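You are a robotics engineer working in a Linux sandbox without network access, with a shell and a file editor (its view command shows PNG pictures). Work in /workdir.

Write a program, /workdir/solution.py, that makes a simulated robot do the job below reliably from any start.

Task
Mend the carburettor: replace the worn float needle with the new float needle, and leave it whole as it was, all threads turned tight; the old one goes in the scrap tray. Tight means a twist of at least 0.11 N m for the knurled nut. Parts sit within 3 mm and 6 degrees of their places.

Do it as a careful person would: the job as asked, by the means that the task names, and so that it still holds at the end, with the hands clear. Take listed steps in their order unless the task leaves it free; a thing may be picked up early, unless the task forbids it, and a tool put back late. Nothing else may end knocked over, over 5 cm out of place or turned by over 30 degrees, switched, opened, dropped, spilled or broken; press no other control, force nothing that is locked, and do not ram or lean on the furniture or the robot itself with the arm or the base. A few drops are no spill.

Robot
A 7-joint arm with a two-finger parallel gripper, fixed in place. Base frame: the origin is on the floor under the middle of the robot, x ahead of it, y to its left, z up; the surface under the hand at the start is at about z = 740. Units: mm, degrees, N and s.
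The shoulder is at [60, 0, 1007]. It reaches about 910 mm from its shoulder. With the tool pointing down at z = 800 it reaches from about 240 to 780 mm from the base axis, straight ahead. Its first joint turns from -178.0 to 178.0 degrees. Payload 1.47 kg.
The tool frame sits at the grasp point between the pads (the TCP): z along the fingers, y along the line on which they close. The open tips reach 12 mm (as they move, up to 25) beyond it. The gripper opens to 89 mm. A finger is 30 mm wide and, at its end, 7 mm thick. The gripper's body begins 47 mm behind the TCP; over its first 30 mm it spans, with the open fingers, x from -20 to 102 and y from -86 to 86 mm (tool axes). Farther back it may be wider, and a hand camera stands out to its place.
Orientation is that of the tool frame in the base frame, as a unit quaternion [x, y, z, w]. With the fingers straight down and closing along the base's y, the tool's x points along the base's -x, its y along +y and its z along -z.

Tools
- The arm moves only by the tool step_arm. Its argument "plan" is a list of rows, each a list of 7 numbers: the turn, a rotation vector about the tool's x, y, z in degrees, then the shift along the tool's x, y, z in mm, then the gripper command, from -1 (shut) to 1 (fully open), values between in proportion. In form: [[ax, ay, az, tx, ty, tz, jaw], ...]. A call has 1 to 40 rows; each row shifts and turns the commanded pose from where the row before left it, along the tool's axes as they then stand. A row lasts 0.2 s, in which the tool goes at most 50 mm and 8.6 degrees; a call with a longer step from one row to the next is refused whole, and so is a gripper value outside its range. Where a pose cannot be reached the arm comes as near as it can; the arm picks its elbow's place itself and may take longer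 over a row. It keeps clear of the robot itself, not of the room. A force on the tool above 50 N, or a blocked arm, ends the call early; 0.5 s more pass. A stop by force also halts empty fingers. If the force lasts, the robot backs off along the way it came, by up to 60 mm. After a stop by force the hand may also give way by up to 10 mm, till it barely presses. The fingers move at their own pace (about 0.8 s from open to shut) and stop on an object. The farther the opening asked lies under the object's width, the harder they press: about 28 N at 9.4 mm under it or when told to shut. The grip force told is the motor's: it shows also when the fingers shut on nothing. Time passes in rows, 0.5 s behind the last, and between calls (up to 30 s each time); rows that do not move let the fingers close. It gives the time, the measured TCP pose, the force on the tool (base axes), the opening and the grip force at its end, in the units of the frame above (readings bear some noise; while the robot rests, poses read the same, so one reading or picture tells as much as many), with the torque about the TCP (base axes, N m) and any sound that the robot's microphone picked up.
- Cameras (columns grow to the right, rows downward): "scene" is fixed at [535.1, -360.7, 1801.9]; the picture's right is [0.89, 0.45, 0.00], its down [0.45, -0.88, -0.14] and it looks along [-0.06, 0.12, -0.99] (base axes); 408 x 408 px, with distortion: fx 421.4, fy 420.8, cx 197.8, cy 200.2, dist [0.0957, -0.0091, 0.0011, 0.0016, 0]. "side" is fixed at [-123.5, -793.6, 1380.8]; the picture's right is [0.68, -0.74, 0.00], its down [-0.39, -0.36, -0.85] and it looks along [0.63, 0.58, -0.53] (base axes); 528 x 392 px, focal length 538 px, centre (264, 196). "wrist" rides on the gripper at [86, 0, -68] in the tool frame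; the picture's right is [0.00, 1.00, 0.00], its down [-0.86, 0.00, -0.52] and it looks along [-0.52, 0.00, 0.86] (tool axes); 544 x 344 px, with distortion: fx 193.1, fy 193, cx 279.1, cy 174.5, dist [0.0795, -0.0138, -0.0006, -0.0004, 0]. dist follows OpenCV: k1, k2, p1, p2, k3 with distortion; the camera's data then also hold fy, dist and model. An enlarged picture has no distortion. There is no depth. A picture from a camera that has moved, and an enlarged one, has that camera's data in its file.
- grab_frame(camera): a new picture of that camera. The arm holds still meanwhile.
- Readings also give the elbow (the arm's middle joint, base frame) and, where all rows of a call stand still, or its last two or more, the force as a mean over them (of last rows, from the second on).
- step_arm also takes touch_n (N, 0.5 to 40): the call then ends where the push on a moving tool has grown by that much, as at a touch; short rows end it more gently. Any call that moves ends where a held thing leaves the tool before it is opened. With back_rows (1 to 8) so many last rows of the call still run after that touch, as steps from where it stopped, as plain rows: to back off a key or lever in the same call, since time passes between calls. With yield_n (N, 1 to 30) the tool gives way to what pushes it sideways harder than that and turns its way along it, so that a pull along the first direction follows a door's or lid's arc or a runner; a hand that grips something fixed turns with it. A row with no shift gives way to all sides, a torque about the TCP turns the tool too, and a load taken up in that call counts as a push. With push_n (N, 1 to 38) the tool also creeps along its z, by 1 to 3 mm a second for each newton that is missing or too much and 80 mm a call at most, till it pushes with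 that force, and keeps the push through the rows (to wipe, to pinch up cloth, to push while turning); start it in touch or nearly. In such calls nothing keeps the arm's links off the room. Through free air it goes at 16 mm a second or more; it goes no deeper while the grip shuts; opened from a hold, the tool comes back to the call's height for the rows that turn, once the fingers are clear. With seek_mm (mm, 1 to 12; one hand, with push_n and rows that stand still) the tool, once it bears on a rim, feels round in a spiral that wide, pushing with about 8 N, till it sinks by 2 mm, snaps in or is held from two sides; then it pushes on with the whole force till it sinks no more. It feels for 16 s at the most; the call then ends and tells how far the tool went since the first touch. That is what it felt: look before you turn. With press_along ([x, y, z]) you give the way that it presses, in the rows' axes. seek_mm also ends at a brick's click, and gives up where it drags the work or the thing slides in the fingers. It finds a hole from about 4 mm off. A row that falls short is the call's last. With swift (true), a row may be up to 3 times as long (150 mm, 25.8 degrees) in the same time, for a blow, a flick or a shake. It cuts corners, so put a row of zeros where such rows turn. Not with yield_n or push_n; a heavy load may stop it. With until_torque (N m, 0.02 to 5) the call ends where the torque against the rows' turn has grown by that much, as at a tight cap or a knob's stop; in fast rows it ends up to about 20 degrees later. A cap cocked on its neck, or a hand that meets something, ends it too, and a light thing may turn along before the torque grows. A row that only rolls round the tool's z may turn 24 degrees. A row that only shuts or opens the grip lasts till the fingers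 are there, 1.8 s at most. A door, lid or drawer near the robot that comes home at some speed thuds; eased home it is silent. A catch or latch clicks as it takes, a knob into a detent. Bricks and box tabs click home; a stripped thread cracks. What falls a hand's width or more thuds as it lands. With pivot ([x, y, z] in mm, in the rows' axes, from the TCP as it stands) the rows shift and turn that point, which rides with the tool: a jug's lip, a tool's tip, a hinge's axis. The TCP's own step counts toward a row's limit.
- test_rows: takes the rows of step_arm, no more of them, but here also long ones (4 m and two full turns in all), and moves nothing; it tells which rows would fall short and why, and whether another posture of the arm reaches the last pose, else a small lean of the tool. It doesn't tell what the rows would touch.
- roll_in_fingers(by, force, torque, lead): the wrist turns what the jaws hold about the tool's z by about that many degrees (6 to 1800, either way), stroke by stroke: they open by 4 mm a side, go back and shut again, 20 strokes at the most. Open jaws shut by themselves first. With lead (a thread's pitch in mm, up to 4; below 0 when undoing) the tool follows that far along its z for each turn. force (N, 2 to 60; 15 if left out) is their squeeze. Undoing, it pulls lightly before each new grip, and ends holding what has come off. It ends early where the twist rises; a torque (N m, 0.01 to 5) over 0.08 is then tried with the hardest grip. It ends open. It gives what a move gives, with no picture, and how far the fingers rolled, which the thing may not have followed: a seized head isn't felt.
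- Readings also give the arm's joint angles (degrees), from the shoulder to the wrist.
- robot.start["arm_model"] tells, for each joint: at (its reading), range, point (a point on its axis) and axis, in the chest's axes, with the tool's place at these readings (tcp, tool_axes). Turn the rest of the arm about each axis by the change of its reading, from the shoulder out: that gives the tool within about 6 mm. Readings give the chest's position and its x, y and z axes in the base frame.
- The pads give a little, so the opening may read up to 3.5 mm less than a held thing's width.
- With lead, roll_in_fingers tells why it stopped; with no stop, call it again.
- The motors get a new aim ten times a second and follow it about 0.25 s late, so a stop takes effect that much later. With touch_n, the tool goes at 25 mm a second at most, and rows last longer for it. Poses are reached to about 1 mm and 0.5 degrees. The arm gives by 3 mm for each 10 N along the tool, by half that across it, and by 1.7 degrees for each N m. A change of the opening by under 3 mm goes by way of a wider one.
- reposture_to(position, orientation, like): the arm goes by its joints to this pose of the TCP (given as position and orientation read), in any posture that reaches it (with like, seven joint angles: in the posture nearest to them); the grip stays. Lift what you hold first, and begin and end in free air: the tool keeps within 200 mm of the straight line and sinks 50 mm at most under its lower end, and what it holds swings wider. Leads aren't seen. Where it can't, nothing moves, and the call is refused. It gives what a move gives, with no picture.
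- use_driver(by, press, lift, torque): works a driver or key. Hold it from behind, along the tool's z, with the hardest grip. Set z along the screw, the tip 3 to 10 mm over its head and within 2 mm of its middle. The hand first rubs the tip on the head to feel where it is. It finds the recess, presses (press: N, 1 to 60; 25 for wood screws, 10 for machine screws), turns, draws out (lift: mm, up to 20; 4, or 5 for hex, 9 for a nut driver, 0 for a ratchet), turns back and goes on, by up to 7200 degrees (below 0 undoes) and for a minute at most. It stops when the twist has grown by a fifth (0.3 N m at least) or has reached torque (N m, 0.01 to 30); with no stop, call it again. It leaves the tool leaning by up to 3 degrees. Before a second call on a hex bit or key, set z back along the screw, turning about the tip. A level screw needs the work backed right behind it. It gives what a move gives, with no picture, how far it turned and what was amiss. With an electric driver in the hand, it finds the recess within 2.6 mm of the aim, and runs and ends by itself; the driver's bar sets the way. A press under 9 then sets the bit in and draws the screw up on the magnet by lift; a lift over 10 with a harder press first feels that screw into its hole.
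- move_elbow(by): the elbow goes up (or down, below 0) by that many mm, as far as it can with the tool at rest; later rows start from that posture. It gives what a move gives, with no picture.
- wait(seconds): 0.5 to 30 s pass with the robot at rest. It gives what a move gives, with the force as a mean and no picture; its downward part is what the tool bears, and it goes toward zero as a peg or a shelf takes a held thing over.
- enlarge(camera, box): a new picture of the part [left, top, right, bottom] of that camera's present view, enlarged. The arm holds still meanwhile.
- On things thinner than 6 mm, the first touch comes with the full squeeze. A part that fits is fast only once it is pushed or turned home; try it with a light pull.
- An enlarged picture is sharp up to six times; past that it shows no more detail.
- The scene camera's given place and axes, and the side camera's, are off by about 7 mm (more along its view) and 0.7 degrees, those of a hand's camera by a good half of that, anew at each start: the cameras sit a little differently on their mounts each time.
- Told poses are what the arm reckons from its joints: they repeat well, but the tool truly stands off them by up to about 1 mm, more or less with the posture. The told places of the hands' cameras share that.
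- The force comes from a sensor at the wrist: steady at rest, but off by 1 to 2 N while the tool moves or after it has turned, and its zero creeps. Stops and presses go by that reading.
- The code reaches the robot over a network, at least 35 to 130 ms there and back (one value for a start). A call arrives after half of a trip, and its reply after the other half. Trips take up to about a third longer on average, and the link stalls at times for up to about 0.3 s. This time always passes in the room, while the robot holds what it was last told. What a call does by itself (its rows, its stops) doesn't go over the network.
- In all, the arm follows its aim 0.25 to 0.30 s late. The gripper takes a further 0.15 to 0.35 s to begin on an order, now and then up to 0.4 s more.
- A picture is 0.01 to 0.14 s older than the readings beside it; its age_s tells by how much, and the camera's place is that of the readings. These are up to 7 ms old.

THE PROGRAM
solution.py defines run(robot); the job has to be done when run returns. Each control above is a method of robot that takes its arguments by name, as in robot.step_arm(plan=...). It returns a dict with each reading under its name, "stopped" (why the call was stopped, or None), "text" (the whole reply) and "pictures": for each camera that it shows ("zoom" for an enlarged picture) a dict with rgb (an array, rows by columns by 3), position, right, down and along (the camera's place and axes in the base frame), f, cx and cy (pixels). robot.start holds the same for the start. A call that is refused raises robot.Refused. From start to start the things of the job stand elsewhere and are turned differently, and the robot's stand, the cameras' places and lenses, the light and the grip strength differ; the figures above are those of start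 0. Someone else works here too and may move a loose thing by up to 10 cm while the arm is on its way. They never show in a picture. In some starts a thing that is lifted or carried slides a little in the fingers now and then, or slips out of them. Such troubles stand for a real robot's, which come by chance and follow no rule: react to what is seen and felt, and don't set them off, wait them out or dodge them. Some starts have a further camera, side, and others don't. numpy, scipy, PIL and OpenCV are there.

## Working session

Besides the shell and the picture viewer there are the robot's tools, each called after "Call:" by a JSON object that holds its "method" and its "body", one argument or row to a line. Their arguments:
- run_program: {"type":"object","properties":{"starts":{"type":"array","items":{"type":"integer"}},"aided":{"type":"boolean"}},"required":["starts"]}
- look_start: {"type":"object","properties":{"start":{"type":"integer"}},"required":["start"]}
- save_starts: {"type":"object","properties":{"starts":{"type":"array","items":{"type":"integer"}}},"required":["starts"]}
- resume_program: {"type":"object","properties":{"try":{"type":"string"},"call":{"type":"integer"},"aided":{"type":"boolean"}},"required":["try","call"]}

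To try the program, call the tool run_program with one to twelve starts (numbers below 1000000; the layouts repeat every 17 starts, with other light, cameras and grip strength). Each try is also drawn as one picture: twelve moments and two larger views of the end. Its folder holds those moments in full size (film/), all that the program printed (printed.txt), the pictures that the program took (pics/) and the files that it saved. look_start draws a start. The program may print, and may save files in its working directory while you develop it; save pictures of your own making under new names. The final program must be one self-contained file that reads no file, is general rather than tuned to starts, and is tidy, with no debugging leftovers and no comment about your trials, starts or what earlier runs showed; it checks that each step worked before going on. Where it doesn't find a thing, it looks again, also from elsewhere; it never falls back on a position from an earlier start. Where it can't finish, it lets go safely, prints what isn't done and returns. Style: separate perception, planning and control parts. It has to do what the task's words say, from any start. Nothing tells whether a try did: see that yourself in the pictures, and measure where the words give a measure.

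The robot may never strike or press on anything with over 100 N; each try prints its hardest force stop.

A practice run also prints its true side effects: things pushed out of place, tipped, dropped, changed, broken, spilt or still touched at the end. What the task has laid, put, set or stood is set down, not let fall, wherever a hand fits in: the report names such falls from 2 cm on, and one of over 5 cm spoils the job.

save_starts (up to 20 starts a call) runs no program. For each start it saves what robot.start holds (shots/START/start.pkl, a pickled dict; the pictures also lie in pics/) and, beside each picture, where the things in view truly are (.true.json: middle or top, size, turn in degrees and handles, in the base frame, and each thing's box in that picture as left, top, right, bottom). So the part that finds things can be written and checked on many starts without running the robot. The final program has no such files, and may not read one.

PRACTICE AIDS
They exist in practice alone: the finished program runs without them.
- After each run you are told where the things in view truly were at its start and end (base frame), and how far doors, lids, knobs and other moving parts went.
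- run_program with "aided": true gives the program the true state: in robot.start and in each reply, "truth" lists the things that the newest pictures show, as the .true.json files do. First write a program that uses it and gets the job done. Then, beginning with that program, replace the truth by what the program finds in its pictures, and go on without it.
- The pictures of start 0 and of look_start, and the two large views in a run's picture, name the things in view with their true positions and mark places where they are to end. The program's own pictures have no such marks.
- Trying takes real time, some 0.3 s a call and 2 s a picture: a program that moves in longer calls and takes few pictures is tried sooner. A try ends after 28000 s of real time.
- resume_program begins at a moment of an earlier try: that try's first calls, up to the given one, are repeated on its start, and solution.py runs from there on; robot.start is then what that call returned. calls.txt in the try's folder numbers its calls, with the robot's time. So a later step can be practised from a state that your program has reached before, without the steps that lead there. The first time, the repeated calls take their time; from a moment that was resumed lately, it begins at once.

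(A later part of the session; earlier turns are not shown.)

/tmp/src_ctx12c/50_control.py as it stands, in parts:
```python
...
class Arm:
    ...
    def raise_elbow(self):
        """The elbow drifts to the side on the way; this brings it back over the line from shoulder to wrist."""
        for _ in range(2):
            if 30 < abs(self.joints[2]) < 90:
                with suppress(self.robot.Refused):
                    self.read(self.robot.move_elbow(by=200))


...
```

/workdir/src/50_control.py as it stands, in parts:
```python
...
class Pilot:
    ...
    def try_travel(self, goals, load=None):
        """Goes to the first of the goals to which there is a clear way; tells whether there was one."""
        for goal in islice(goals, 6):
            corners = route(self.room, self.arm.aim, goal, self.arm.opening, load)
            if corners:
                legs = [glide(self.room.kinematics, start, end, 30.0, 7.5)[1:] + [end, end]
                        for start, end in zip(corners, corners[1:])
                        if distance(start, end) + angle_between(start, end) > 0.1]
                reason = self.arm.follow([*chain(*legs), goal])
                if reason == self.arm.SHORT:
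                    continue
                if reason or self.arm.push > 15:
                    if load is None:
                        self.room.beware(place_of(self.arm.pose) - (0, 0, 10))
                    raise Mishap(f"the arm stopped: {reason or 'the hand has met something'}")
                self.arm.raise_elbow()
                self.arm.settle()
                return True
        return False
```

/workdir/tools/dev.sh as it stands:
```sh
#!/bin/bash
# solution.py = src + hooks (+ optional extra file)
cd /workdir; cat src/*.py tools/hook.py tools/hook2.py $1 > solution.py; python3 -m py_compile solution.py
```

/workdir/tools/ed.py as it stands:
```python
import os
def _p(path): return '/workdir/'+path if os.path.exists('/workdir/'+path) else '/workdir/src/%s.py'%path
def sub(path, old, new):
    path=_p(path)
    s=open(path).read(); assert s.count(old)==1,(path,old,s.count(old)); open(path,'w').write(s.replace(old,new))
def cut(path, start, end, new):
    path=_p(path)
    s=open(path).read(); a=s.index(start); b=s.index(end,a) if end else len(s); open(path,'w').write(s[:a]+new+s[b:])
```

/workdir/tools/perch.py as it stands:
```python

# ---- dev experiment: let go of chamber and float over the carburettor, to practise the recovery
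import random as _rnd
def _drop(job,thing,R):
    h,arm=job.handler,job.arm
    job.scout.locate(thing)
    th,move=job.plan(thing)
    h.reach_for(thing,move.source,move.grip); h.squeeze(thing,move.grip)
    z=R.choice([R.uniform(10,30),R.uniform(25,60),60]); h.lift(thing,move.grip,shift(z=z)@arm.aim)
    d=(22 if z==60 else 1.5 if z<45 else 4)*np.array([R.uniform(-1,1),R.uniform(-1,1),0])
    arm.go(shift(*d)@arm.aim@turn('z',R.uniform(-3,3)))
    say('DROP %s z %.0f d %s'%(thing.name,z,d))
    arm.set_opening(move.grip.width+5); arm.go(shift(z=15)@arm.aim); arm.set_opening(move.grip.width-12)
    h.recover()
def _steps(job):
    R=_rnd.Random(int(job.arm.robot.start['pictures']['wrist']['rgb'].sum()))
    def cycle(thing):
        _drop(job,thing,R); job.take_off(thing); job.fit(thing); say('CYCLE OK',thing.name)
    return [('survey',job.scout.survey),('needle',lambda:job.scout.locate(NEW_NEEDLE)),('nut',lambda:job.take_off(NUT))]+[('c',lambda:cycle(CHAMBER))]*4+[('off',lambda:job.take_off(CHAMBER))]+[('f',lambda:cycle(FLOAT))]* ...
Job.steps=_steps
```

Call:
{"method": "run_program", "body": {
  "starts": [1,2,4,10,13,14,8,7],
  "aided": true
}}

```text
start 1: the program ran to its end; ended at 586 s after 291 calls; force stops 0; side effects: none; picture: runs/056_start1/film.png
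truly, at the start (base frame, mm): new float needle middle [412.0, 259.0, 743.0], turned -162.0 degrees; float chamber middle [453.0, 332.0, 829.0], turned -45.0 degrees; knurled nut middle [453.0, 332.0, 854.0], turned -45.0 degrees; carb scrap top [573.0, 170.0, 744.0], turned -45.0 degrees; scrap tray middle [573.0, 170.0, 752.0], turned -45.0 degrees
truly, at the end (base frame, mm): twin float middle [453.0, 332.0, 824.0], turned -45.0 degrees; float chamber middle [241.0, 439.0, 757.0], turned 0.0 degrees; knurled nut middle [516.0, 419.0, 747.0], turned -78.0 degrees; worn float needle middle [573.0, 171.0, 754.0], turned -75.0 degrees; carb scrap top [573.0, 170.0, 744.0], turned -45.0 degrees; needle block middle [368.0, 488.0, 750.0], turned -45.0 degrees; scrap tray middle [573.0, 170.0, 752.0], turned -45.0 degrees; carburettor leaflet middle [794.0, 172.0, 873.0], turned -45.0 degrees
Trying again: the fingers have not closed on the new needle.
[291 t586] END cpu 48 j3max 52 j7max 151

start 2: the program ran to its end; ended at 549 s after 272 calls; force stops 0; side effects: none; picture: runs/056_start2/film.png
truly, at the start (base frame, mm): new float needle middle [459.0, 144.0, 743.0], turned 106.0 degrees; float chamber middle [455.0, -85.0, 829.0], turned -90.0 degrees; knurled nut middle [455.0, -85.0, 854.0], turned -90.0 degrees; carb scrap top [425.0, -285.0, 744.0], turned -90.0 degrees; scrap tray middle [425.0, -285.0, 752.0], turned -90.0 degrees; carburettor leaflet middle [597.0, -386.0, 873.0], turned -91.0 degrees
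truly, at the end (base frame, mm): twin float middle [456.0, -85.0, 824.0], turned -90.0 degrees; float chamber middle [440.0, 216.0, 757.0], turned -120.0 degrees; knurled nut middle [560.0, -70.0, 747.0], turned -107.0 degrees; worn float needle middle [427.0, -283.0, 754.0], turned -120.0 degrees; carb scrap top [425.0, -285.0, 744.0], turned -90.0 degrees; needle block middle [505.0, 85.0, 750.0], turned -90.0 degrees; scrap tray middle [425.0, -285.0, 752.0], turned -90.0 degrees; carburettor leaflet middle [597.0, -386.0, 873.0], turned -91.0 degrees
[47 t84] step_arm STOPPED: stopped in row 19: the held thing left the tool; the commanded pose is now the measured one
Trying again: the arm stopped: stopped in row 19: the held thing left the tool; the commanded pose is now the measured one.
[272 t549] END cpu 40 j3max 54 j7max 162

start 4: the program ran to its end; ended at 524 s after 263 calls; force stops 0; side effects: none; picture: runs/056_start4/film.png
truly, at the start (base frame, mm): new float needle middle [414.0, -184.0, 743.0], turned -89.0 degrees; float chamber middle [455.0, -85.0, 829.0], turned -90.0 degrees; knurled nut middle [455.0, -85.0, 854.0], turned -90.0 degrees; carb scrap top [425.0, -285.0, 744.0], turned -90.0 degrees; scrap tray middle [425.0, -285.0, 752.0], turned -90.0 degrees; carburettor leaflet middle [591.0, -412.0, 873.0], turned -89.0 degrees
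truly, at the end (base frame, mm): new float needle middle [455.0, -101.0, 822.0], turned 47.0 degrees; twin float middle [455.0, -86.0, 824.0], turned -90.0 degrees; float chamber middle [440.0, 216.0, 757.0], turned -120.0 degrees; knurled nut middle [560.0, -69.0, 747.0], turned -107.0 degrees; worn float needle middle [423.0, -284.0, 754.0], turned -120.0 degrees; carb scrap top [425.0, -285.0, 744.0], turned -90.0 degrees; needle block middle [505.0, 85.0, 750.0], turned -90.0 degrees; scrap tray middle [425.0, -285.0, 752.0], turned -90.0 degrees; carburettor leaflet middle [591.0, -412.0, 873.0], turned -89.0 degrees
[263 t524] END cpu 35 j3max 54 j7max 163

start 10: the program ran to its end; ended at 941 s after 510 calls; force stops 0; side effects: none; picture: runs/056_start10/film.png
truly, at the start (base frame, mm): new float needle middle [100.0, 562.0, 743.0], turned -105.0 degrees; float chamber middle [185.0, 505.0, 829.0], turned 0.0 degrees; knurled nut middle [185.0, 505.0, 854.0], turned 0.0 degrees; carb scrap top [385.0, 475.0, 744.0], turned 0.0 degrees; needle block middle [15.0, 555.0, 750.0], turned 0.0 degrees
truly, at the end (base frame, mm): twin float middle [186.0, 504.0, 824.0], turned 0.0 degrees; float chamber middle [-116.0, 535.0, 757.0], turned 0.0 degrees; knurled nut middle [169.0, 610.0, 747.0], turned 164.0 degrees; worn float needle middle [386.0, 476.0, 754.0], turned 0.0 degrees; carb scrap top [385.0, 475.0, 744.0], turned 0.0 degrees; needle block middle [15.0, 555.0, 750.0], turned 0.0 degrees; scrap tray middle [385.0, 475.0, 752.0], turned 0.0 degrees; carburettor leaflet middle [530.0, 648.0, 873.0], turned 0.0 degrees
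[215 t402] step_arm STOPPED: stopped in row 7: the held thing left the tool; the commanded pose is now the measured one
Trying again: the arm stopped: stopped in row 7: the held thing left the tool; the commanded pose is now the measured one.
Trying again: the fingers have not closed on the new needle.
[284 t512] SHORT STOPPED ['step', 'follow', 'try_travel', 'g'] : row 10 (row 10: the arm would meet the robot's body; short by 10.0 mm and 0.0 degrees)
[285 t513] SHORT STOPPED ['step', 'follow', 'try_travel', 'g'] : row 1 (row 1: the arm would meet the robot's body; short by 4.0 mm and 8.0 degrees)
[286 t515] SHORT STOPPED ['step', 'follow', 'try_travel', 'g'] : row 8 (row 8: the arm would meet the robot's body; short by 6.0 mm and 0.0 degrees)
[287 t518] step_arm STOPPED: stopped in row 6: the arm was blocked (arm near the robot's body); the commanded pose is now the measured one
Trying again: the arm stopped: stopped in row 6: the arm was blocked (arm near the robot's body); the commanded pose is now the measured one.
[350 t656] step_arm STOPPED: stopped in row 14: the held thing left the tool; the commanded pose is now the measured one
Trying again: the arm stopped: stopped in row 14: the held thing left the tool; the commanded pose is now the measured one.
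[510 t941] END cpu 79 j3max 56 j7max 150

start 13: the program ran to its end; ended at 649 s after 335 calls; force stops 0; side effects: none; picture: runs/056_start13/film.png
truly, at the start (base frame, mm): new float needle middle [487.0, 275.0, 743.0], turned 146.0 degrees; float chamber middle [453.0, 332.0, 829.0], turned -45.0 degrees; knurled nut middle [453.0, 332.0, 854.0], turned -45.0 degrees; carb scrap top [573.0, 170.0, 744.0], turned -45.0 degrees; needle block middle [368.0, 488.0, 750.0], turned -45.0 degrees; scrap tray middle [573.0, 170.0, 752.0], turned -45.0 degrees
truly, at the end (base frame, mm): twin float middle [454.0, 332.0, 824.0], turned -46.0 degrees; float chamber middle [232.0, 578.0, 757.0], turned -60.0 degrees; knurled nut middle [518.0, 417.0, 747.0], turned -79.0 degrees; worn float needle middle [574.0, 169.0, 754.0], turned -75.0 degrees; carb scrap top [573.0, 170.0, 744.0], turned -45.0 degrees; needle block middle [368.0, 488.0, 750.0], turned -45.0 degrees; scrap tray middle [573.0, 170.0, 752.0], turned -45.0 degrees; carburettor leaflet middle [803.0, 185.0, 873.0], turned -46.0 degrees
[335 t649] END cpu 49 j3max 44 j7max 140

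start 14: the program ran to its end; ended at 755 s after 387 calls; force stops 0; side effects: none; picture: runs/056_start14/film.png
truly, at the start (base frame, mm): new float needle middle [348.0, 369.0, 743.0], turned -141.0 degrees; float chamber middle [417.0, 297.0, 829.0], turned -45.0 degrees; knurled nut middle [417.0, 297.0, 854.0], turned -45.0 degrees; carb scrap top [537.0, 134.0, 744.0], turned -45.0 degrees; scrap tray middle [537.0, 134.0, 752.0], turned -45.0 degrees
truly, at the end (base frame, mm): new float needle middle [428.0, 286.0, 822.0], turned 59.0 degrees; twin float middle [419.0, 297.0, 824.0], turned -45.0 degrees; float chamber middle [205.0, 403.0, 757.0], turned 0.0 degrees; knurled nut middle [481.0, 382.0, 747.0], turned -79.0 degrees; worn float needle middle [538.0, 132.0, 754.0], turned -75.0 degrees; carb scrap top [537.0, 134.0, 744.0], turned -45.0 degrees; needle block middle [332.0, 453.0, 750.0], turned -45.0 degrees; scrap tray middle [537.0, 134.0, 752.0], turned -45.0 degrees; carburettor leaflet middle [753.0, 152.0, 873.0], turned -46.0 degrees
[229 t446] step_arm STOPPED: stopped in row 16: the held thing left the tool; the commanded pose is now the measured one
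Trying again: the arm stopped: stopped in row 16: the held thing left the tool; the commanded pose is now the measured one.
[387 t755] END cpu 56 j3max 55 j7max 152

start 8: the program ran to its end; ended at 485 s after 249 calls; force stops 0; side effects: none; picture: runs/056_start8/film.png
truly, at the start (base frame, mm): float chamber middle [488.0, 297.0, 829.0], turned -45.0 degrees; knurled nut middle [488.0, 297.0, 854.0], turned -45.0 degrees; carb scrap top [552.0, 380.0, 744.0], turned -148.0 degrees; needle block middle [403.0, 453.0, 750.0], turned -45.0 degrees; scrap tray middle [552.0, 380.0, 752.0], turned -148.0 degrees; carburettor leaflet middle [710.0, 112.0, 873.0], turned -63.0 degrees
truly, at the end (base frame, mm): twin float middle [489.0, 296.0, 824.0], turned -45.0 degrees; float chamber middle [276.0, 403.0, 757.0], turned -90.0 degrees; knurled nut middle [361.0, 530.0, 747.0], turned 6.0 degrees; worn float needle middle [552.0, 379.0, 754.0], turned -89.0 degrees; carb scrap top [552.0, 380.0, 744.0], turned -148.0 degrees; scrap tray middle [552.0, 380.0, 752.0], turned -148.0 degrees; needle block middle [403.0, 453.0, 750.0], turned -45.0 degrees; carburettor leaflet middle [710.0, 112.0, 873.0], turned -63.0 degrees
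[249 t484] END cpu 35 j3max 36 j7max 156

start 7: the program ran to its end; ended at 489 s after 241 calls; force stops 0; side effects: none; picture: runs/056_start7/film.png
truly, at the start (base frame, mm): float chamber middle [453.0, 262.0, 829.0], turned -45.0 degrees; knurled nut middle [453.0, 262.0, 854.0], turned -45.0 degrees; carb scrap top [516.0, 362.0, 744.0], turned -138.0 degrees
truly, at the end (base frame, mm): twin float middle [453.0, 261.0, 824.0], turned -45.0 degrees; float chamber middle [283.0, 325.0, 757.0], turned -1.0 degrees; knurled nut middle [324.0, 495.0, 747.0], turned 15.0 degrees; worn float needle middle [517.0, 362.0, 754.0], turned -79.0 degrees; carb scrap top [516.0, 362.0, 744.0], turned -138.0 degrees; scrap tray middle [516.0, 362.0, 752.0], turned -138.0 degrees; needle block middle [368.0, 417.0, 750.0], turned -45.0 degrees; carburettor leaflet middle [729.0, 145.0, 873.0], turned -46.0 degrees
[241 t489] END cpu 30 j3max 135 j7max 144
```

```bash
cd /workdir && for s in 1 2 4 10 13 14 8 7; do echo "== $s"; grep -E "needle|RAISE|STOPPED" runs/056_start$s/said.txt | grep -E "take |lower|RAISE|STOPPED|confirm new" | grep -v SKEW | sed 's/ roll -\?0//; s/  */ /g' | cut -c1-135 | head -$([ $s = 10 ] && echo 32 || echo 9); done
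```

```text
== 1
[45 t80] RAISE in take Mishap('the fingers have not closed on the new needle')
[75 t134] take new needle yaw 171 tilt 0 op 6.9
[79 t152] lower new needle [-24. 0. 105.1] y-0 up1.00 yaw 0 tilt 90 short -0.1
[85 t163] confirm new needle 0.50 [-23.8 0.1 104.7] y-0 up1.00 err [0.2 0.8 1. ] d038
[90 t176] take new needle yaw 30 tilt -7 op 6.9
[93 t184] lower new needle [-150. -30. 0.8] y-135 up1.00 yaw 45 tilt -7 short -1.3
[232 t462] take worn needle yaw -180 tilt -7 op 7.1
[235 t470] lower worn needle [200.1 -28.1 4.8] y-30 up1.00 yaw 150 tilt -7 short 0.5
[254 t511] take new needle yaw -166 tilt -7 op 6.9
== 2
[46 t78] take new needle yaw -91 tilt 0 op 6.8
[47 t84] step_arm STOPPED: stopped in row 19: the held thing left the tool; the commanded pose is now the measured one
[47 t84] RAISE in try_travel Mishap('the arm stopped: stopped in row 19: the held thing left the tool; the commanded pose is now the me
[59 t111] take new needle yaw -129 tilt -0 op 6.8
[63 t128] lower new needle [-24. 0. 105.1] y-0 up1.00 yaw 0 tilt 90 short 1.4
[69 t140] confirm new needle 0.57 [-25.7 0.6 104.7] y-0 up1.00 err [-0.2 0.4 -0.8] d025
[74 t154] take new needle yaw 30 tilt -7 op 6.8
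[77 t161] lower new needle [-150. -30. 0.4] y-120 up1.00 yaw 60 tilt -7 short 0.1
[214 t432] take worn needle yaw -180 tilt -7 op 7.2
== 4
[46 t79] take new needle yaw -68 tilt 0 op 6.7
[49 t92] lower new needle [-24. 0. 105.1] y-0 up1.00 yaw 0 tilt 90 short -0.5
[55 t104] confirm new needle 0.52 [-23.2 1. 105.6] y-0 up1.00 err [-0.4 0.3 1.6] d023
[60 t117] take new needle yaw 30 tilt -7 op 6.7
[63 t124] lower new needle [-150. -30. -1.] y-120 up1.00 yaw 60 tilt -7 short 2.0
[208 t408] take worn needle yaw -180 tilt -7 op 6.7
[211 t417] lower worn needle [199.1 -33.1 3. ] y-30 up1.00 yaw 150 tilt -7 short 1.1
[230 t457] take new needle yaw -150 tilt -7 op 6.7
[235 t470] lower new needle [16.1 0. 72. ] y-0 up1.00 yaw -180 tilt -7 short -0.6
== 10
[173 t314] take worn needle yaw -180 tilt -7 op 6.8
[176 t322] lower worn needle [200.6 -30. 4.5] y-0 up1.00 yaw 180 tilt -7 short 0.6
[196 t366] take new needle yaw -177 tilt 0 op 6.8
[199 t374] lower new needle [-246.4 -5. 4. ] y150 up0.00 yaw 150 tilt 0 short 0.1
[215 t402] step_arm STOPPED: stopped in row 7: the held thing left the tool; the commanded pose is now the measured one
[215 t402] RAISE in try_travel Mishap('the arm stopped: stopped in row 7: the held thing left the tool; the commanded pose is now the m
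[264 t485] RAISE in take Mishap('the fingers have not closed on the new needle')
[284 t512] SHORT STOPPED ['step', 'follow', 'try_travel', 'g'] : row 10 (row 10: the arm would meet the robot's body; short by 10.0 mm 
[285 t513] SHORT STOPPED ['step', 'follow', 'try_travel', 'g'] : row 1 (row 1: the arm would meet the robot's body; short by 4.0 mm and
[286 t515] SHORT STOPPED ['step', 'follow', 'try_travel', 'g'] : row 8 (row 8: the arm would meet the robot's body; short by 6.0 mm and
[287 t518] step_arm STOPPED: stopped in row 6: the arm was blocked (arm near the robot's body); the commanded pose is now the measured 
[287 t518] RAISE in try_travel Mishap("the arm stopped: stopped in row 6: the arm was blocked (arm near the robot's body); the commande
[297 t541] take new needle yaw 167 tilt -0 op 6.8
[301 t556] lower new needle [-24. 0. 105.1] y0 up1.00 yaw 0 tilt 90 short 0.7
[307 t567] confirm new needle 0.52 [-23.4 0.7 104.3] y0 up1.00 err [-0.2 0.6 -0.7] d087
[312 t579] take new needle yaw 90 tilt -7 op 6.8
[315 t586] lower new needle [-150. -30. 0.5] y-120 up1.00 yaw 60 tilt -7 short -0.7
[349 t652] take new needle yaw -166 tilt -7 op 7.2
[350 t656] step_arm STOPPED: stopped in row 14: the held thing left the tool; the commanded pose is now the measured one
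[350 t656] RAISE in try_travel Mishap('the arm stopped: stopped in row 14: the held thing left the tool; the commanded pose is now the 
[413 t762] take new needle yaw -74 tilt 0 op 6.8
[417 t772] lower new needle [-24. 0. 105.1] y0 up1.00 yaw 0 tilt 90 short -0.4
[423 t783] confirm new needle 0.51 [-23.2 -0.1 104.1] y0 up1.00 err [ 0. -0.3 -0.9] d120
[428 t795] take new needle yaw 90 tilt -7 op 6.8
[431 t802] lower new needle [-150. -30. 0.5] y-120 up1.00 yaw 60 tilt -7 short -1.0
[473 t874] take new needle yaw -168 tilt -7 op 6.8
[478 t886] lower new needle [16.1 0. 72. ] y0 up1.00 yaw -180 tilt -7 short 0.4
[485 t896] confirm new needle 0.71 [16.2 -0.6 71.5] y0 up1.00 err [ 0.4 -0.6 -0.5] d132
== 13
[188 t342] take worn needle yaw -180 tilt -7 op 7.1
[191 t350] lower worn needle [201. -29.2 3.9] y-30 up1.00 yaw 150 tilt -7 short 0.5
[211 t391] take new needle yaw 12 tilt 0 op 20.0
[214 t403] lower new needle [-242.5 -39.7 3.4] y75 up0.00 yaw -15 tilt 0 short 0.1
[251 t476] take new needle yaw 92 tilt 0 op 6.9
[254 t486] lower new needle [-24. 0. 105.1] y0 up1.00 yaw -0 tilt 90 short 1.1
[260 t497] confirm new needle 0.50 [-22.6 0.9 104.9] y0 up1.00 err [0.3 0.3 0.2] d072
[265 t509] take new needle yaw 90 tilt -7 op 6.9
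[268 t516] lower new needle [-150. -30. -0.1] y-135 up1.00 yaw 45 tilt -7 short -0.7
== 14
[46 t77] take new needle yaw -168 tilt 0 op 6.8
[50 t93] lower new needle [-24. 0. 105.1] y-0 up1.00 yaw 0 tilt 90 short -0.4
[56 t104] confirm new needle 0.51 [-23.1 0.6 105.3] y-0 up1.00 err [0.9 0.1 1.3] d023
[61 t118] take new needle yaw 30 tilt -7 op 6.8
[64 t124] lower new needle [-150. -30. 0.1] y-135 up1.00 yaw 45 tilt -7 short 0.2
[200 t388] take worn needle yaw -180 tilt -7 op 7.2
[203 t397] lower worn needle [201.5 -30.4 4.1] y-30 up1.00 yaw 150 tilt -7 short 0.6
[228 t442] take new needle yaw -152 tilt -7 op 6.8
[229 t446] step_arm STOPPED: stopped in row 16: the held thing left the tool; the commanded pose is now the measured one
== 8
[45 t77] take new needle yaw -151 tilt 0 op 7.2
[48 t85] lower new needle [-150. -30. 0.] y45 up1.00 yaw -135 tilt 0 short -0.2
[193 t372] take worn needle yaw -180 tilt -7 op 7.2
[196 t380] lower worn needle [-13. 103.3 4. ] y-44 up1.00 yaw 136 tilt -7 short 0.5
[216 t418] take new needle yaw -164 tilt -7 op 6.8
[221 t430] lower new needle [16.1 0. 72. ] y-0 up1.00 yaw -180 tilt -7 short 0.1
[228 t441] confirm new needle 0.66 [15.9 0.1 72.2] y-0 up1.00 err [ 0.4 -0.4 0.4] d053
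== 7
[183 t351] take worn needle yaw -180 tilt -7 op 7.2
[186 t360] lower worn needle [-23.4 115.7 4.1] y-33 up1.00 yaw 147 tilt -7 short 0.8
[205 t413] take new needle yaw -62 tilt -7 op 6.8
[211 t431] lower new needle [16.1 0. 72. ] y0 up1.00 yaw -180 tilt -7 short 0.9
[218 t441] confirm new needle 0.69 [16.7 0.2 72.9] y0 up1.00 err [ 0.3 -0.5 -0.1] d049
```

```bash
cd /workdir && grep -E "^(26[2-5]|28[1-9]|290) " runs/056_start10/log.txt | cut -c1-230; sed -n '/\[256 /,/\[297 /p' runs/056_start10/said.txt | grep -vE "SHORT|STOPPED" | cut -c1-210 | head -14; echo; grep -E "^\[(2[0-9]|3[0-9]|4[0-9]|5[0-9]|6[0-9]|7[0-5]) " runs/056_start1/said.txt | grep -E "recognise|RAISE" | cut -c1-170; grep -E "^4[45] " runs/056_start1/log.txt | cut -c1-200; grep -l "robot's body" runs/0[3-5]*/said.txt | wc -l;  grep -l "robot's body" runs/0[3-5]*/said.txt | tr '\n' ' '
```

```text
262 t482 step_arm step<follow<feel<land n10 {'touch_n': 3.0} p[-80.3 504.5 768.2] a[167.3   0.   -0. ] F[ 0.2 -0.6 -0.3] T[0.09, 0.02, 0.0] op18.7 g0 j[ 24.7 -48.3] 
263 t484 step_arm step<follow<feel<land n8 {'touch_n': 2.0} p[-80.5 504.5 765.6] a[167.3   0.   -0. ] F[-0.1  0.   0.6] T[-0.02, -0.02, 0.0] op18.7 g0 j[ 24.5 -48.1] stopped in row 6: TOUCH
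264 t485 step_arm step<set_opening<squeeze<take n1 {} p[-80.5 504.5 765.5] a[167.3   0.   -0. ] F[0.  0.1 0.4] T[-0.02, 0.0, 0.0] op0.0 g23 j[ 24.5 -48.1] 
265 t486 step_arm step<set_opening<release<recover n1 {} p[-80.5 504.5 765.6] a[167.3   0.   -0. ] F[-0.1  0.   0.2] T[-0.01, -0.01, 0.01] op20.2 g0 j[ 24.5 -48.1] 
284 t512 step_arm step<follow<try_travel<g n18 {} p[-131.1  430.4  985. ] a[90.1 -0.2  0.1] F[-0.3  0.9  0.9] T[-0.14, -0.04, 0.03] op19.4 g0 j[-55.5  24. ] 
285 t513 step_arm step<follow<try_travel<g n15 {} p[-131.4  430.3  985.4] a[90.2 -0.1  0.1] F[-0.6  0.5  0.8] T[-0.09, -0.08, 0.01] op19.4 g0 j[-55.5  24.1] 
286 t515 step_arm step<follow<try_travel<g n15 {} p[-114.1  435.4  940.8] a[119.9  -0.1   0.2] F[-0.3  0.7 -0.2] T[-0.11, -0.05, 0.01] op19.4 g0 j[-53.2 -10.1] 
287 t518 step_arm step<follow<try_travel<g n21 {} p[-128.4  439.   941.5] a[92.9  0.2 -0. ] F[0.1 0.7 0.7] T[-0.12, 0.03, 0.02] op19.4 g0 j[-5.1 20. ] stopped in row 6: the arm was blocked (arm near the robot's body); the commande
288 t518 step_arm step<set_opening<release<recover n1 {} p[-128.4  438.9  941.3] a[93.  0. -0.] F[-0.1  0.9  0.6] T[-0.14, 0.01, 0.02] op19.4 g0 j[-5.1 20. ] 
289 t519 step_arm step<follow<back_off<release n3 {} p[-128.5  439.2  971. ] a[93.  0. -0.] F[-0.5  0.8  0.3] T[-0.13, -0.04, 0.01] op19.4 g0 j[-4.5 20.1] 
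290 t526 step_arm step<follow<try_travel<g n27 {} p[-101.3  517.7  943.9] a[-116.9   20.1   -0. ] F[-0.4  0.1 -0.2] T[0.0, -0.06, 0.0] op19.4 g0 j[  -2.1 -144.4] 

[40 t60] recognise new needle 0.60 [ 32.  -85.5   4.2] y153 up0.00 err [0.2 0.4 2.5] true tilt 90 next 0.54/0 d021
[45 t80] RAISE in take Mishap('the fingers have not closed on the new needle')
[51 t92] recognise new needle 0.00   true tilt 90 next - d023
[69 t116] recognise new needle 0.66 [ -12.9 -129.5    4.1] y153 up0.00 err [1.2 1.  1.5] true tilt 90 next 0.45/0 d036
44 t79 step_arm step<follow<feel<land n8 {'touch_n': 2.0} p[411.5 242.  766.6] a[-90.5   0.   -0.2] F[0.  0.  0.2] T[0.0, 0.03, 0.0] op19.2 g0 j[ -5.4 122.8] stopped in row 7: TOUCH
45 t80 step_arm step<set_opening<squeeze<take n1 {} p[411.6 242.1 766.6] a[-90.5   0.   -0.2] F[ 0.1  0.1 -0.1] T[-0.01, 0.01, 0.0] op0.0 g22 j[ -5.4 122.8] 
1
runs/056_start10/said.txt 
```

```bash
cd /workdir && python3 - <<'E'
import sys; sys.path.insert(0,'tools')
from ed import *
sub('50_control','''                if reason == self.arm.SHORT:
                    continue''','''                if reason == self.arm.SHORT:
                    self.arm.raise_elbow()
                    continue''')
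E
cp -r src /tmp/src_ctx12d; tools/dev.sh tools/perch.py
```

```text
(no output)
```

Call:
{"method": "run_program", "body": {
  "starts": [0,3,9,15],
  "aided": true
}}

```text
start 0: the program ran to its end; ended at 823 s after 439 calls; force stops 0; side effects: none; picture: runs/057_start0/film.png
truly, at the start (base frame, mm): new float needle middle [550.0, 105.0, 750.0], turned -127.0 degrees; float chamber middle [455.0, -135.0, 829.0], turned -90.0 degrees; knurled nut middle [455.0, -135.0, 854.0], turned -90.0 degrees; carb scrap top [550.0, -158.0, 744.0], turned -91.0 degrees; scrap tray middle [550.0, -158.0, 752.0], turned -91.0 degrees; needle block middle [505.0, 35.0, 750.0], turned -90.0 degrees; carburettor leaflet middle [585.0, -465.0, 873.0], turned -93.0 degrees
truly, at the end (base frame, mm): new float needle middle [550.0, 105.0, 750.0], turned -127.0 degrees; twin float middle [454.0, -136.0, 824.0], turned -90.0 degrees; float chamber middle [626.0, -203.0, 767.0], turned 87.0 degrees; knurled nut middle [499.0, 117.0, 747.0], turned 29.0 degrees; carb scrap top [554.0, -163.0, 744.0], turned -92.0 degrees; scrap tray middle [554.0, -163.0, 752.0], turned -92.0 degrees; carburettor leaflet middle [585.0, -465.0, 873.0], turned -93.0 degrees; needle block middle [505.0, 35.0, 750.0], turned -90.0 degrees
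Trying again: the nut has slipped.
[114 t208] step_arm STOPPED: stopped in row 1: the held thing left the tool; the commanded pose is now the measured one
Stopped: the hand cannot get at the chamber. Not done: c; off; f; f; f; f.
[439 t823] END cpu 113 j3max 129 j7max 166

start 3: the program ran to its end; ended at 1331 s after 669 calls; force stops 0; side effects: carb float on the floor; picture: runs/057_start3/film.png
truly, at the start (base frame, mm): new float needle middle [472.0, 432.0, 750.0], turned -162.0 degrees; float chamber middle [523.0, 191.0, 829.0], turned -45.0 degrees; knurled nut middle [523.0, 191.0, 854.0], turned -45.0 degrees; carb scrap top [578.0, 289.0, 744.0], turned 62.0 degrees; needle block middle [438.0, 346.0, 750.0], turned -45.0 degrees; scrap tray middle [578.0, 289.0, 752.0], turned 62.0 degrees
truly, at the end (base frame, mm): new float needle middle [472.0, 432.0, 750.0], turned -162.0 degrees; twin float middle [454.0, -622.0, 12.0], turned 121.0 degrees; float chamber middle [353.0, 254.0, 757.0], turned 0.0 degrees; knurled nut middle [651.0, 213.0, 747.0], turned -37.0 degrees; worn float needle middle [535.0, 180.0, 822.0], turned -45.0 degrees; carb scrap top [578.0, 289.0, 744.0], turned 62.0 degrees; scrap tray middle [578.0, 289.0, 752.0], turned 62.0 degrees; carburettor leaflet middle [804.0, -32.0, 873.0], turned -62.0 degrees; needle block middle [438.0, 347.0, 750.0], turned -45.0 degrees
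Trying again: the chamber has slipped.
[318 t575] step_arm STOPPED: stopped in row 1: the held thing left the tool; the commanded pose is now the measured one
Stopped: the float is nowhere to be seen. Not done: f; f; f.
[669 t1331] END cpu 271 j3max 54 j7max 160

start 9: the program ran to its end; ended at 814 s after 454 calls; force stops 0; side effects: carb bowl on the floor; picture: runs/057_start9/film.png
truly, at the start (base frame, mm): float chamber middle [405.0, -235.0, 829.0], turned -90.0 degrees; knurled nut middle [405.0, -235.0, 854.0], turned -90.0 degrees; carb scrap top [375.0, -435.0, 744.0], turned -90.0 degrees; needle block middle [455.0, -65.0, 750.0], turned -90.0 degrees
truly, at the end (base frame, mm): twin float middle [404.0, -235.0, 824.0], turned -90.0 degrees; float chamber middle [143.0, -384.0, 17.0], turned 24.0 degrees; knurled nut middle [512.0, -203.0, 747.0], turned 62.0 degrees; worn float needle middle [405.0, -251.0, 822.0], turned -90.0 degrees; carb scrap top [375.0, -435.0, 744.0], turned -90.0 degrees; scrap tray middle [375.0, -435.0, 752.0], turned -90.0 degrees; needle block middle [455.0, -65.0, 750.0], turned -90.0 degrees; carburettor leaflet middle [549.0, -580.0, 873.0], turned -90.0 degrees
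Stopped: the chamber is nowhere to be seen. Not done: c; c; off; f; f; f; f.
[454 t814] END cpu 101 j3max 67 j7max 152

start 15: the program ran to its end; ended at 1138 s after 636 calls; force stops 0; side effects: none; picture: runs/057_start15/film.png
truly, at the start (base frame, mm): new float needle middle [334.0, -54.0, 750.0], turned -119.0 degrees; float chamber middle [405.0, -185.0, 829.0], turned -90.0 degrees; knurled nut middle [405.0, -185.0, 854.0], turned -90.0 degrees; carb scrap top [375.0, -385.0, 744.0], turned -90.0 degrees; scrap tray middle [375.0, -385.0, 752.0], turned -90.0 degrees; carburettor leaflet middle [543.0, -500.0, 873.0], turned -92.0 degrees
truly, at the end (base frame, mm): new float needle middle [334.0, -54.0, 750.0], turned -119.0 degrees; twin float middle [405.0, -185.0, 824.0], turned -90.0 degrees; float chamber middle [391.0, 115.0, 757.0], turned 60.0 degrees; knurled nut middle [511.0, -170.0, 747.0], turned -121.0 degrees; carb scrap top [375.0, -385.0, 744.0], turned -90.0 degrees; needle block middle [455.0, -15.0, 750.0], turned -90.0 degrees; scrap tray middle [375.0, -385.0, 752.0], turned -90.0 degrees; carburettor leaflet middle [543.0, -500.0, 873.0], turned -92.0 degrees
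[636 t1138] END cpu 89 j3max 43 j7max 166
```

```bash
cd /workdir && cat src/*.py > solution.py && python3 -m py_compile solution.py && wc -l solution.py && awk 'length>120' solution.py | head; grep -nE "hook|trial|debug|TODO|truth|run 0|start [0-9]" solution.py | head -20; python3 -m pyflakes solution.py 2>&1 | head
```

```text
2077 solution.py
python3.13: No module named pyflakes
```

Call:
{"method": "run_program", "body": {
  "starts": [297,298,299,300,301,302,303,304,305,306,307,308]
}}

```text
start 297: the program ran to its end; ended at 675 s after 343 calls; force stops 0; side effects: none; picture: runs/058_start297/film.png
truly, at the start (base frame, mm): new float needle middle [403.0, 307.0, 750.0], turned -21.0 degrees; float chamber middle [488.0, 297.0, 829.0], turned -45.0 degrees; knurled nut middle [488.0, 297.0, 854.0], turned -45.0 degrees; carb scrap top [552.0, 380.0, 744.0], turned -149.0 degrees; carburettor leaflet middle [710.0, 112.0, 873.0], turned -63.0 degrees; needle block middle [403.0, 453.0, 750.0], turned -45.0 degrees; scrap tray middle [552.0, 380.0, 752.0], turned -149.0 degrees
truly, at the end (base frame, mm): float chamber middle [488.0, 297.0, 829.0], turned -45.0 degrees; knurled nut middle [488.0, 297.0, 854.0], turned -28.0 degrees; worn float needle middle [552.0, 379.0, 754.0], turned 8.0 degrees; carb scrap top [552.0, 380.0, 744.0], turned -149.0 degrees; scrap tray middle [552.0, 380.0, 752.0], turned -149.0 degrees; carburettor leaflet middle [710.0, 112.0, 873.0], turned -63.0 degrees; needle block middle [403.0, 453.0, 750.0], turned -45.0 degrees

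start 298: the program ran to its end; ended at 640 s after 342 calls; force stops 0; side effects: none; picture: runs/058_start298/film.png
truly, at the start (base frame, mm): float chamber middle [405.0, -235.0, 829.0], turned -90.0 degrees; knurled nut middle [405.0, -235.0, 854.0], turned -90.0 degrees; carb scrap top [375.0, -435.0, 744.0], turned -90.0 degrees; scrap tray middle [375.0, -435.0, 752.0], turned -90.0 degrees
truly, at the end (base frame, mm): float chamber middle [405.0, -234.0, 829.0], turned -90.0 degrees; knurled nut middle [405.0, -235.0, 854.0], turned -136.0 degrees; worn float needle middle [374.0, -434.0, 754.0], turned -120.0 degrees; carb scrap top [375.0, -435.0, 744.0], turned -90.0 degrees; needle block middle [455.0, -65.0, 750.0], turned -90.0 degrees; scrap tray middle [375.0, -435.0, 752.0], turned -90.0 degrees; carburettor leaflet middle [549.0, -580.0, 873.0], turned -90.0 degrees

start 299: the program ran to its end; ended at 839 s after 410 calls; force stops 0; side effects: none; picture: runs/058_start299/film.png
truly, at the start (base frame, mm): new float needle middle [100.0, 562.0, 743.0], turned -105.0 degrees; float chamber middle [185.0, 505.0, 829.0], turned 0.0 degrees; knurled nut middle [185.0, 505.0, 854.0], turned 0.0 degrees; carb scrap top [385.0, 475.0, 744.0], turned 0.0 degrees; scrap tray middle [385.0, 475.0, 752.0], turned 0.0 degrees; needle block middle [15.0, 555.0, 750.0], turned 0.0 degrees
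truly, at the end (base frame, mm): new float needle middle [201.0, 505.0, 822.0], turned 96.0 degrees; float chamber middle [185.0, 505.0, 829.0], turned 0.0 degrees; knurled nut middle [185.0, 505.0, 854.0], turned -28.0 degrees; worn float needle middle [385.0, 477.0, 754.0], turned 0.0 degrees; carb scrap top [385.0, 475.0, 744.0], turned 0.0 degrees; needle block middle [15.0, 555.0, 750.0], turned 0.0 degrees; scrap tray middle [385.0, 475.0, 752.0], turned 0.0 degrees; carburettor leaflet middle [530.0, 648.0, 873.0], turned 0.0 degrees

start 300: the program ran to its end; ended at 650 s after 344 calls; force stops 0; side effects: none; picture: runs/058_start300/film.png
truly, at the start (base frame, mm): new float needle middle [430.0, -86.0, 750.0], turned -33.0 degrees; float chamber middle [455.0, -235.0, 829.0], turned -90.0 degrees; knurled nut middle [455.0, -235.0, 854.0], turned -90.0 degrees; carb scrap top [425.0, -435.0, 744.0], turned -90.0 degrees; scrap tray middle [425.0, -435.0, 752.0], turned -90.0 degrees
truly, at the end (base frame, mm): float chamber middle [455.0, -235.0, 829.0], turned -90.0 degrees; knurled nut middle [455.0, -235.0, 854.0], turned -35.0 degrees; worn float needle middle [425.0, -434.0, 754.0], turned -120.0 degrees; carb scrap top [425.0, -435.0, 744.0], turned -90.0 degrees; needle block middle [505.0, -65.0, 750.0], turned -90.0 degrees; scrap tray middle [425.0, -435.0, 752.0], turned -90.0 degrees; carburettor leaflet middle [594.0, -567.0, 873.0], turned -89.0 degrees
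Trying again: the arm stopped: stopped in row 7: the held thing left the tool; the commanded pose is now the measured one.

start 301: the program ran to its end; ended at 637 s after 333 calls; force stops 0; side effects: none; picture: runs/058_start301/film.png
truly, at the start (base frame, mm): float chamber middle [155.0, -488.0, 829.0], turned -135.0 degrees; knurled nut middle [155.0, -488.0, 854.0], turned -135.0 degrees; carb scrap top [-7.0, -608.0, 744.0], turned -135.0 degrees; needle block middle [311.0, -403.0, 750.0], turned -135.0 degrees
truly, at the end (base frame, mm): float chamber middle [156.0, -488.0, 829.0], turned -135.0 degrees; knurled nut middle [155.0, -488.0, 854.0], turned 13.0 degrees; worn float needle middle [-8.0, -609.0, 754.0], turned -165.0 degrees; carb scrap top [-7.0, -608.0, 744.0], turned -135.0 degrees; needle block middle [311.0, -403.0, 750.0], turned -135.0 degrees; scrap tray middle [-7.0, -608.0, 752.0], turned -135.0 degrees; carburettor leaflet middle [-3.0, -826.0, 873.0], turned -135.0 degrees

start 302: the program ran to its end; ended at 946 s after 473 calls; force stops 0; side effects: none; picture: runs/058_start302/film.png
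truly, at the start (base frame, mm): new float needle middle [487.0, 275.0, 743.0], turned 146.0 degrees; float chamber middle [453.0, 332.0, 829.0], turned -45.0 degrees; knurled nut middle [453.0, 332.0, 854.0], turned -45.0 degrees; carb scrap top [573.0, 170.0, 744.0], turned -45.0 degrees; needle block middle [368.0, 488.0, 750.0], turned -45.0 degrees
truly, at the end (base frame, mm): float chamber middle [453.0, 333.0, 829.0], turned -45.0 degrees; knurled nut middle [453.0, 332.0, 854.0], turned -87.0 degrees; worn float needle middle [573.0, 170.0, 754.0], turned -75.0 degrees; carb scrap top [573.0, 170.0, 744.0], turned -45.0 degrees; needle block middle [368.0, 488.0, 750.0], turned -45.0 degrees; scrap tray middle [573.0, 170.0, 752.0], turned -45.0 degrees; carburettor leaflet middle [803.0, 185.0, 873.0], turned -46.0 degrees
Trying again: the arm stopped: stopped in row 11: the held thing left the tool; the commanded pose is now the measured one.
Trying again: the arm stopped: stopped in row 17: the held thing left the tool; the commanded pose is now the measured one.

start 303: the program ran to its end; ended at 722 s after 365 calls; force stops 0; side effects: none; picture: runs/058_start303/film.png
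truly, at the start (base frame, mm): new float needle middle [348.0, 369.0, 743.0], turned -141.0 degrees; float chamber middle [417.0, 297.0, 829.0], turned -45.0 degrees; knurled nut middle [417.0, 297.0, 854.0], turned -45.0 degrees; carb scrap top [537.0, 134.0, 744.0], turned -45.0 degrees; needle block middle [332.0, 453.0, 750.0], turned -45.0 degrees
truly, at the end (base frame, mm): float chamber middle [417.0, 297.0, 829.0], turned -45.0 degrees; knurled nut middle [417.0, 297.0, 854.0], turned -78.0 degrees; worn float needle middle [538.0, 134.0, 754.0], turned -75.0 degrees; carb scrap top [537.0, 134.0, 744.0], turned -45.0 degrees; needle block middle [332.0, 453.0, 750.0], turned -45.0 degrees; scrap tray middle [537.0, 134.0, 752.0], turned -45.0 degrees; carburettor leaflet middle [753.0, 152.0, 873.0], turned -46.0 degrees

start 304: the program ran to its end; ended at 656 s after 341 calls; force stops 0; side effects: none; picture: runs/058_start304/film.png
truly, at the start (base frame, mm): new float needle middle [334.0, -54.0, 750.0], turned -119.0 degrees; float chamber middle [405.0, -185.0, 829.0], turned -90.0 degrees; knurled nut middle [405.0, -185.0, 854.0], turned -90.0 degrees; carb scrap top [375.0, -385.0, 744.0], turned -90.0 degrees; needle block middle [455.0, -15.0, 750.0], turned -90.0 degrees
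truly, at the end (base frame, mm): float chamber middle [405.0, -185.0, 829.0], turned -90.0 degrees; knurled nut middle [405.0, -185.0, 854.0], turned -149.0 degrees; worn float needle middle [375.0, -383.0, 754.0], turned -121.0 degrees; carb scrap top [375.0, -385.0, 744.0], turned -90.0 degrees; needle block middle [455.0, -15.0, 750.0], turned -90.0 degrees; scrap tray middle [375.0, -385.0, 752.0], turned -90.0 degrees; carburettor leaflet middle [543.0, -500.0, 873.0], turned -92.0 degrees

start 305: the program ran to its end; ended at 865 s after 439 calls; force stops 0; side effects: none; picture: runs/058_start305/film.png
truly, at the start (base frame, mm): new float needle middle [415.0, 378.0, 750.0], turned -26.0 degrees; float chamber middle [559.0, 297.0, 829.0], turned -45.0 degrees; knurled nut middle [559.0, 297.0, 854.0], turned -45.0 degrees; carb scrap top [642.0, 371.0, 744.0], turned 53.0 degrees; needle block middle [474.0, 453.0, 750.0], turned -45.0 degrees; scrap tray middle [642.0, 371.0, 752.0], turned 53.0 degrees
truly, at the end (base frame, mm): float chamber middle [559.0, 297.0, 829.0], turned -45.0 degrees; knurled nut middle [559.0, 297.0, 854.0], turned 27.0 degrees; carb scrap top [642.0, 371.0, 744.0], turned 53.0 degrees; scrap tray middle [642.0, 371.0, 752.0], turned 53.0 degrees; needle block middle [474.0, 453.0, 750.0], turned -45.0 degrees; carburettor leaflet middle [877.0, 142.0, 873.0], turned -50.0 degrees
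Trying again: the arm stopped: stopped in row 15: the held thing left the tool; the commanded pose is now the measured one.

start 306: the program ran to its end; ended at 627 s after 336 calls; force stops 0; side effects: none; picture: runs/058_start306/film.png
truly, at the start (base frame, mm): float chamber middle [455.0, -135.0, 829.0], turned -90.0 degrees; knurled nut middle [455.0, -135.0, 854.0], turned -90.0 degrees; carb scrap top [550.0, -158.0, 744.0], turned -91.0 degrees; scrap tray middle [550.0, -158.0, 752.0], turned -91.0 degrees; needle block middle [505.0, 35.0, 750.0], turned -90.0 degrees
truly, at the end (base frame, mm): float chamber middle [455.0, -135.0, 829.0], turned -90.0 degrees; knurled nut middle [455.0, -135.0, 854.0], turned -7.0 degrees; worn float needle middle [549.0, -159.0, 754.0], turned -151.0 degrees; carb scrap top [550.0, -158.0, 744.0], turned -91.0 degrees; scrap tray middle [550.0, -158.0, 752.0], turned -91.0 degrees; needle block middle [505.0, 35.0, 750.0], turned -90.0 degrees; carburettor leaflet middle [585.0, -465.0, 873.0], turned -93.0 degrees

start 307: the program ran to its end; ended at 732 s after 373 calls; force stops 0; side effects: none; picture: runs/058_start307/film.png
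truly, at the start (base frame, mm): new float needle middle [412.0, 259.0, 743.0], turned -162.0 degrees; float chamber middle [453.0, 332.0, 829.0], turned -45.0 degrees; knurled nut middle [453.0, 332.0, 854.0], turned -45.0 degrees; carb scrap top [573.0, 170.0, 744.0], turned -45.0 degrees; needle block middle [368.0, 488.0, 750.0], turned -45.0 degrees; scrap tray middle [573.0, 170.0, 752.0], turned -45.0 degrees
truly, at the end (base frame, mm): float chamber middle [453.0, 333.0, 829.0], turned -45.0 degrees; knurled nut middle [453.0, 332.0, 854.0], turned -101.0 degrees; worn float needle middle [573.0, 170.0, 754.0], turned -75.0 degrees; carb scrap top [573.0, 170.0, 744.0], turned -45.0 degrees; needle block middle [368.0, 488.0, 750.0], turned -45.0 degrees; scrap tray middle [573.0, 170.0, 752.0], turned -45.0 degrees; carburettor leaflet middle [794.0, 172.0, 873.0], turned -45.0 degrees

start 308: the program ran to its end; ended at 696 s after 361 calls; force stops 0; side effects: none; picture: runs/058_start308/film.png
truly, at the start (base frame, mm): new float needle middle [459.0, 144.0, 743.0], turned 106.0 degrees; float chamber middle [455.0, -85.0, 829.0], turned -90.0 degrees; knurled nut middle [455.0, -85.0, 854.0], turned -90.0 degrees; carb scrap top [425.0, -285.0, 744.0], turned -90.0 degrees; scrap tray middle [425.0, -285.0, 752.0], turned -90.0 degrees; carburettor leaflet middle [597.0, -386.0, 873.0], turned -91.0 degrees; needle block middle [505.0, 85.0, 750.0], turned -90.0 degrees
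truly, at the end (base frame, mm): float chamber middle [455.0, -85.0, 829.0], turned -89.0 degrees; knurled nut middle [455.0, -85.0, 854.0], turned -116.0 degrees; worn float needle middle [423.0, -284.0, 754.0], turned -120.0 degrees; carb scrap top [425.0, -285.0, 744.0], turned -90.0 degrees; needle block middle [505.0, 85.0, 750.0], turned -90.0 degrees; scrap tray middle [425.0, -285.0, 752.0], turned -90.0 degrees; carburettor leaflet middle [597.0, -386.0, 873.0], turned -91.0 degrees
```

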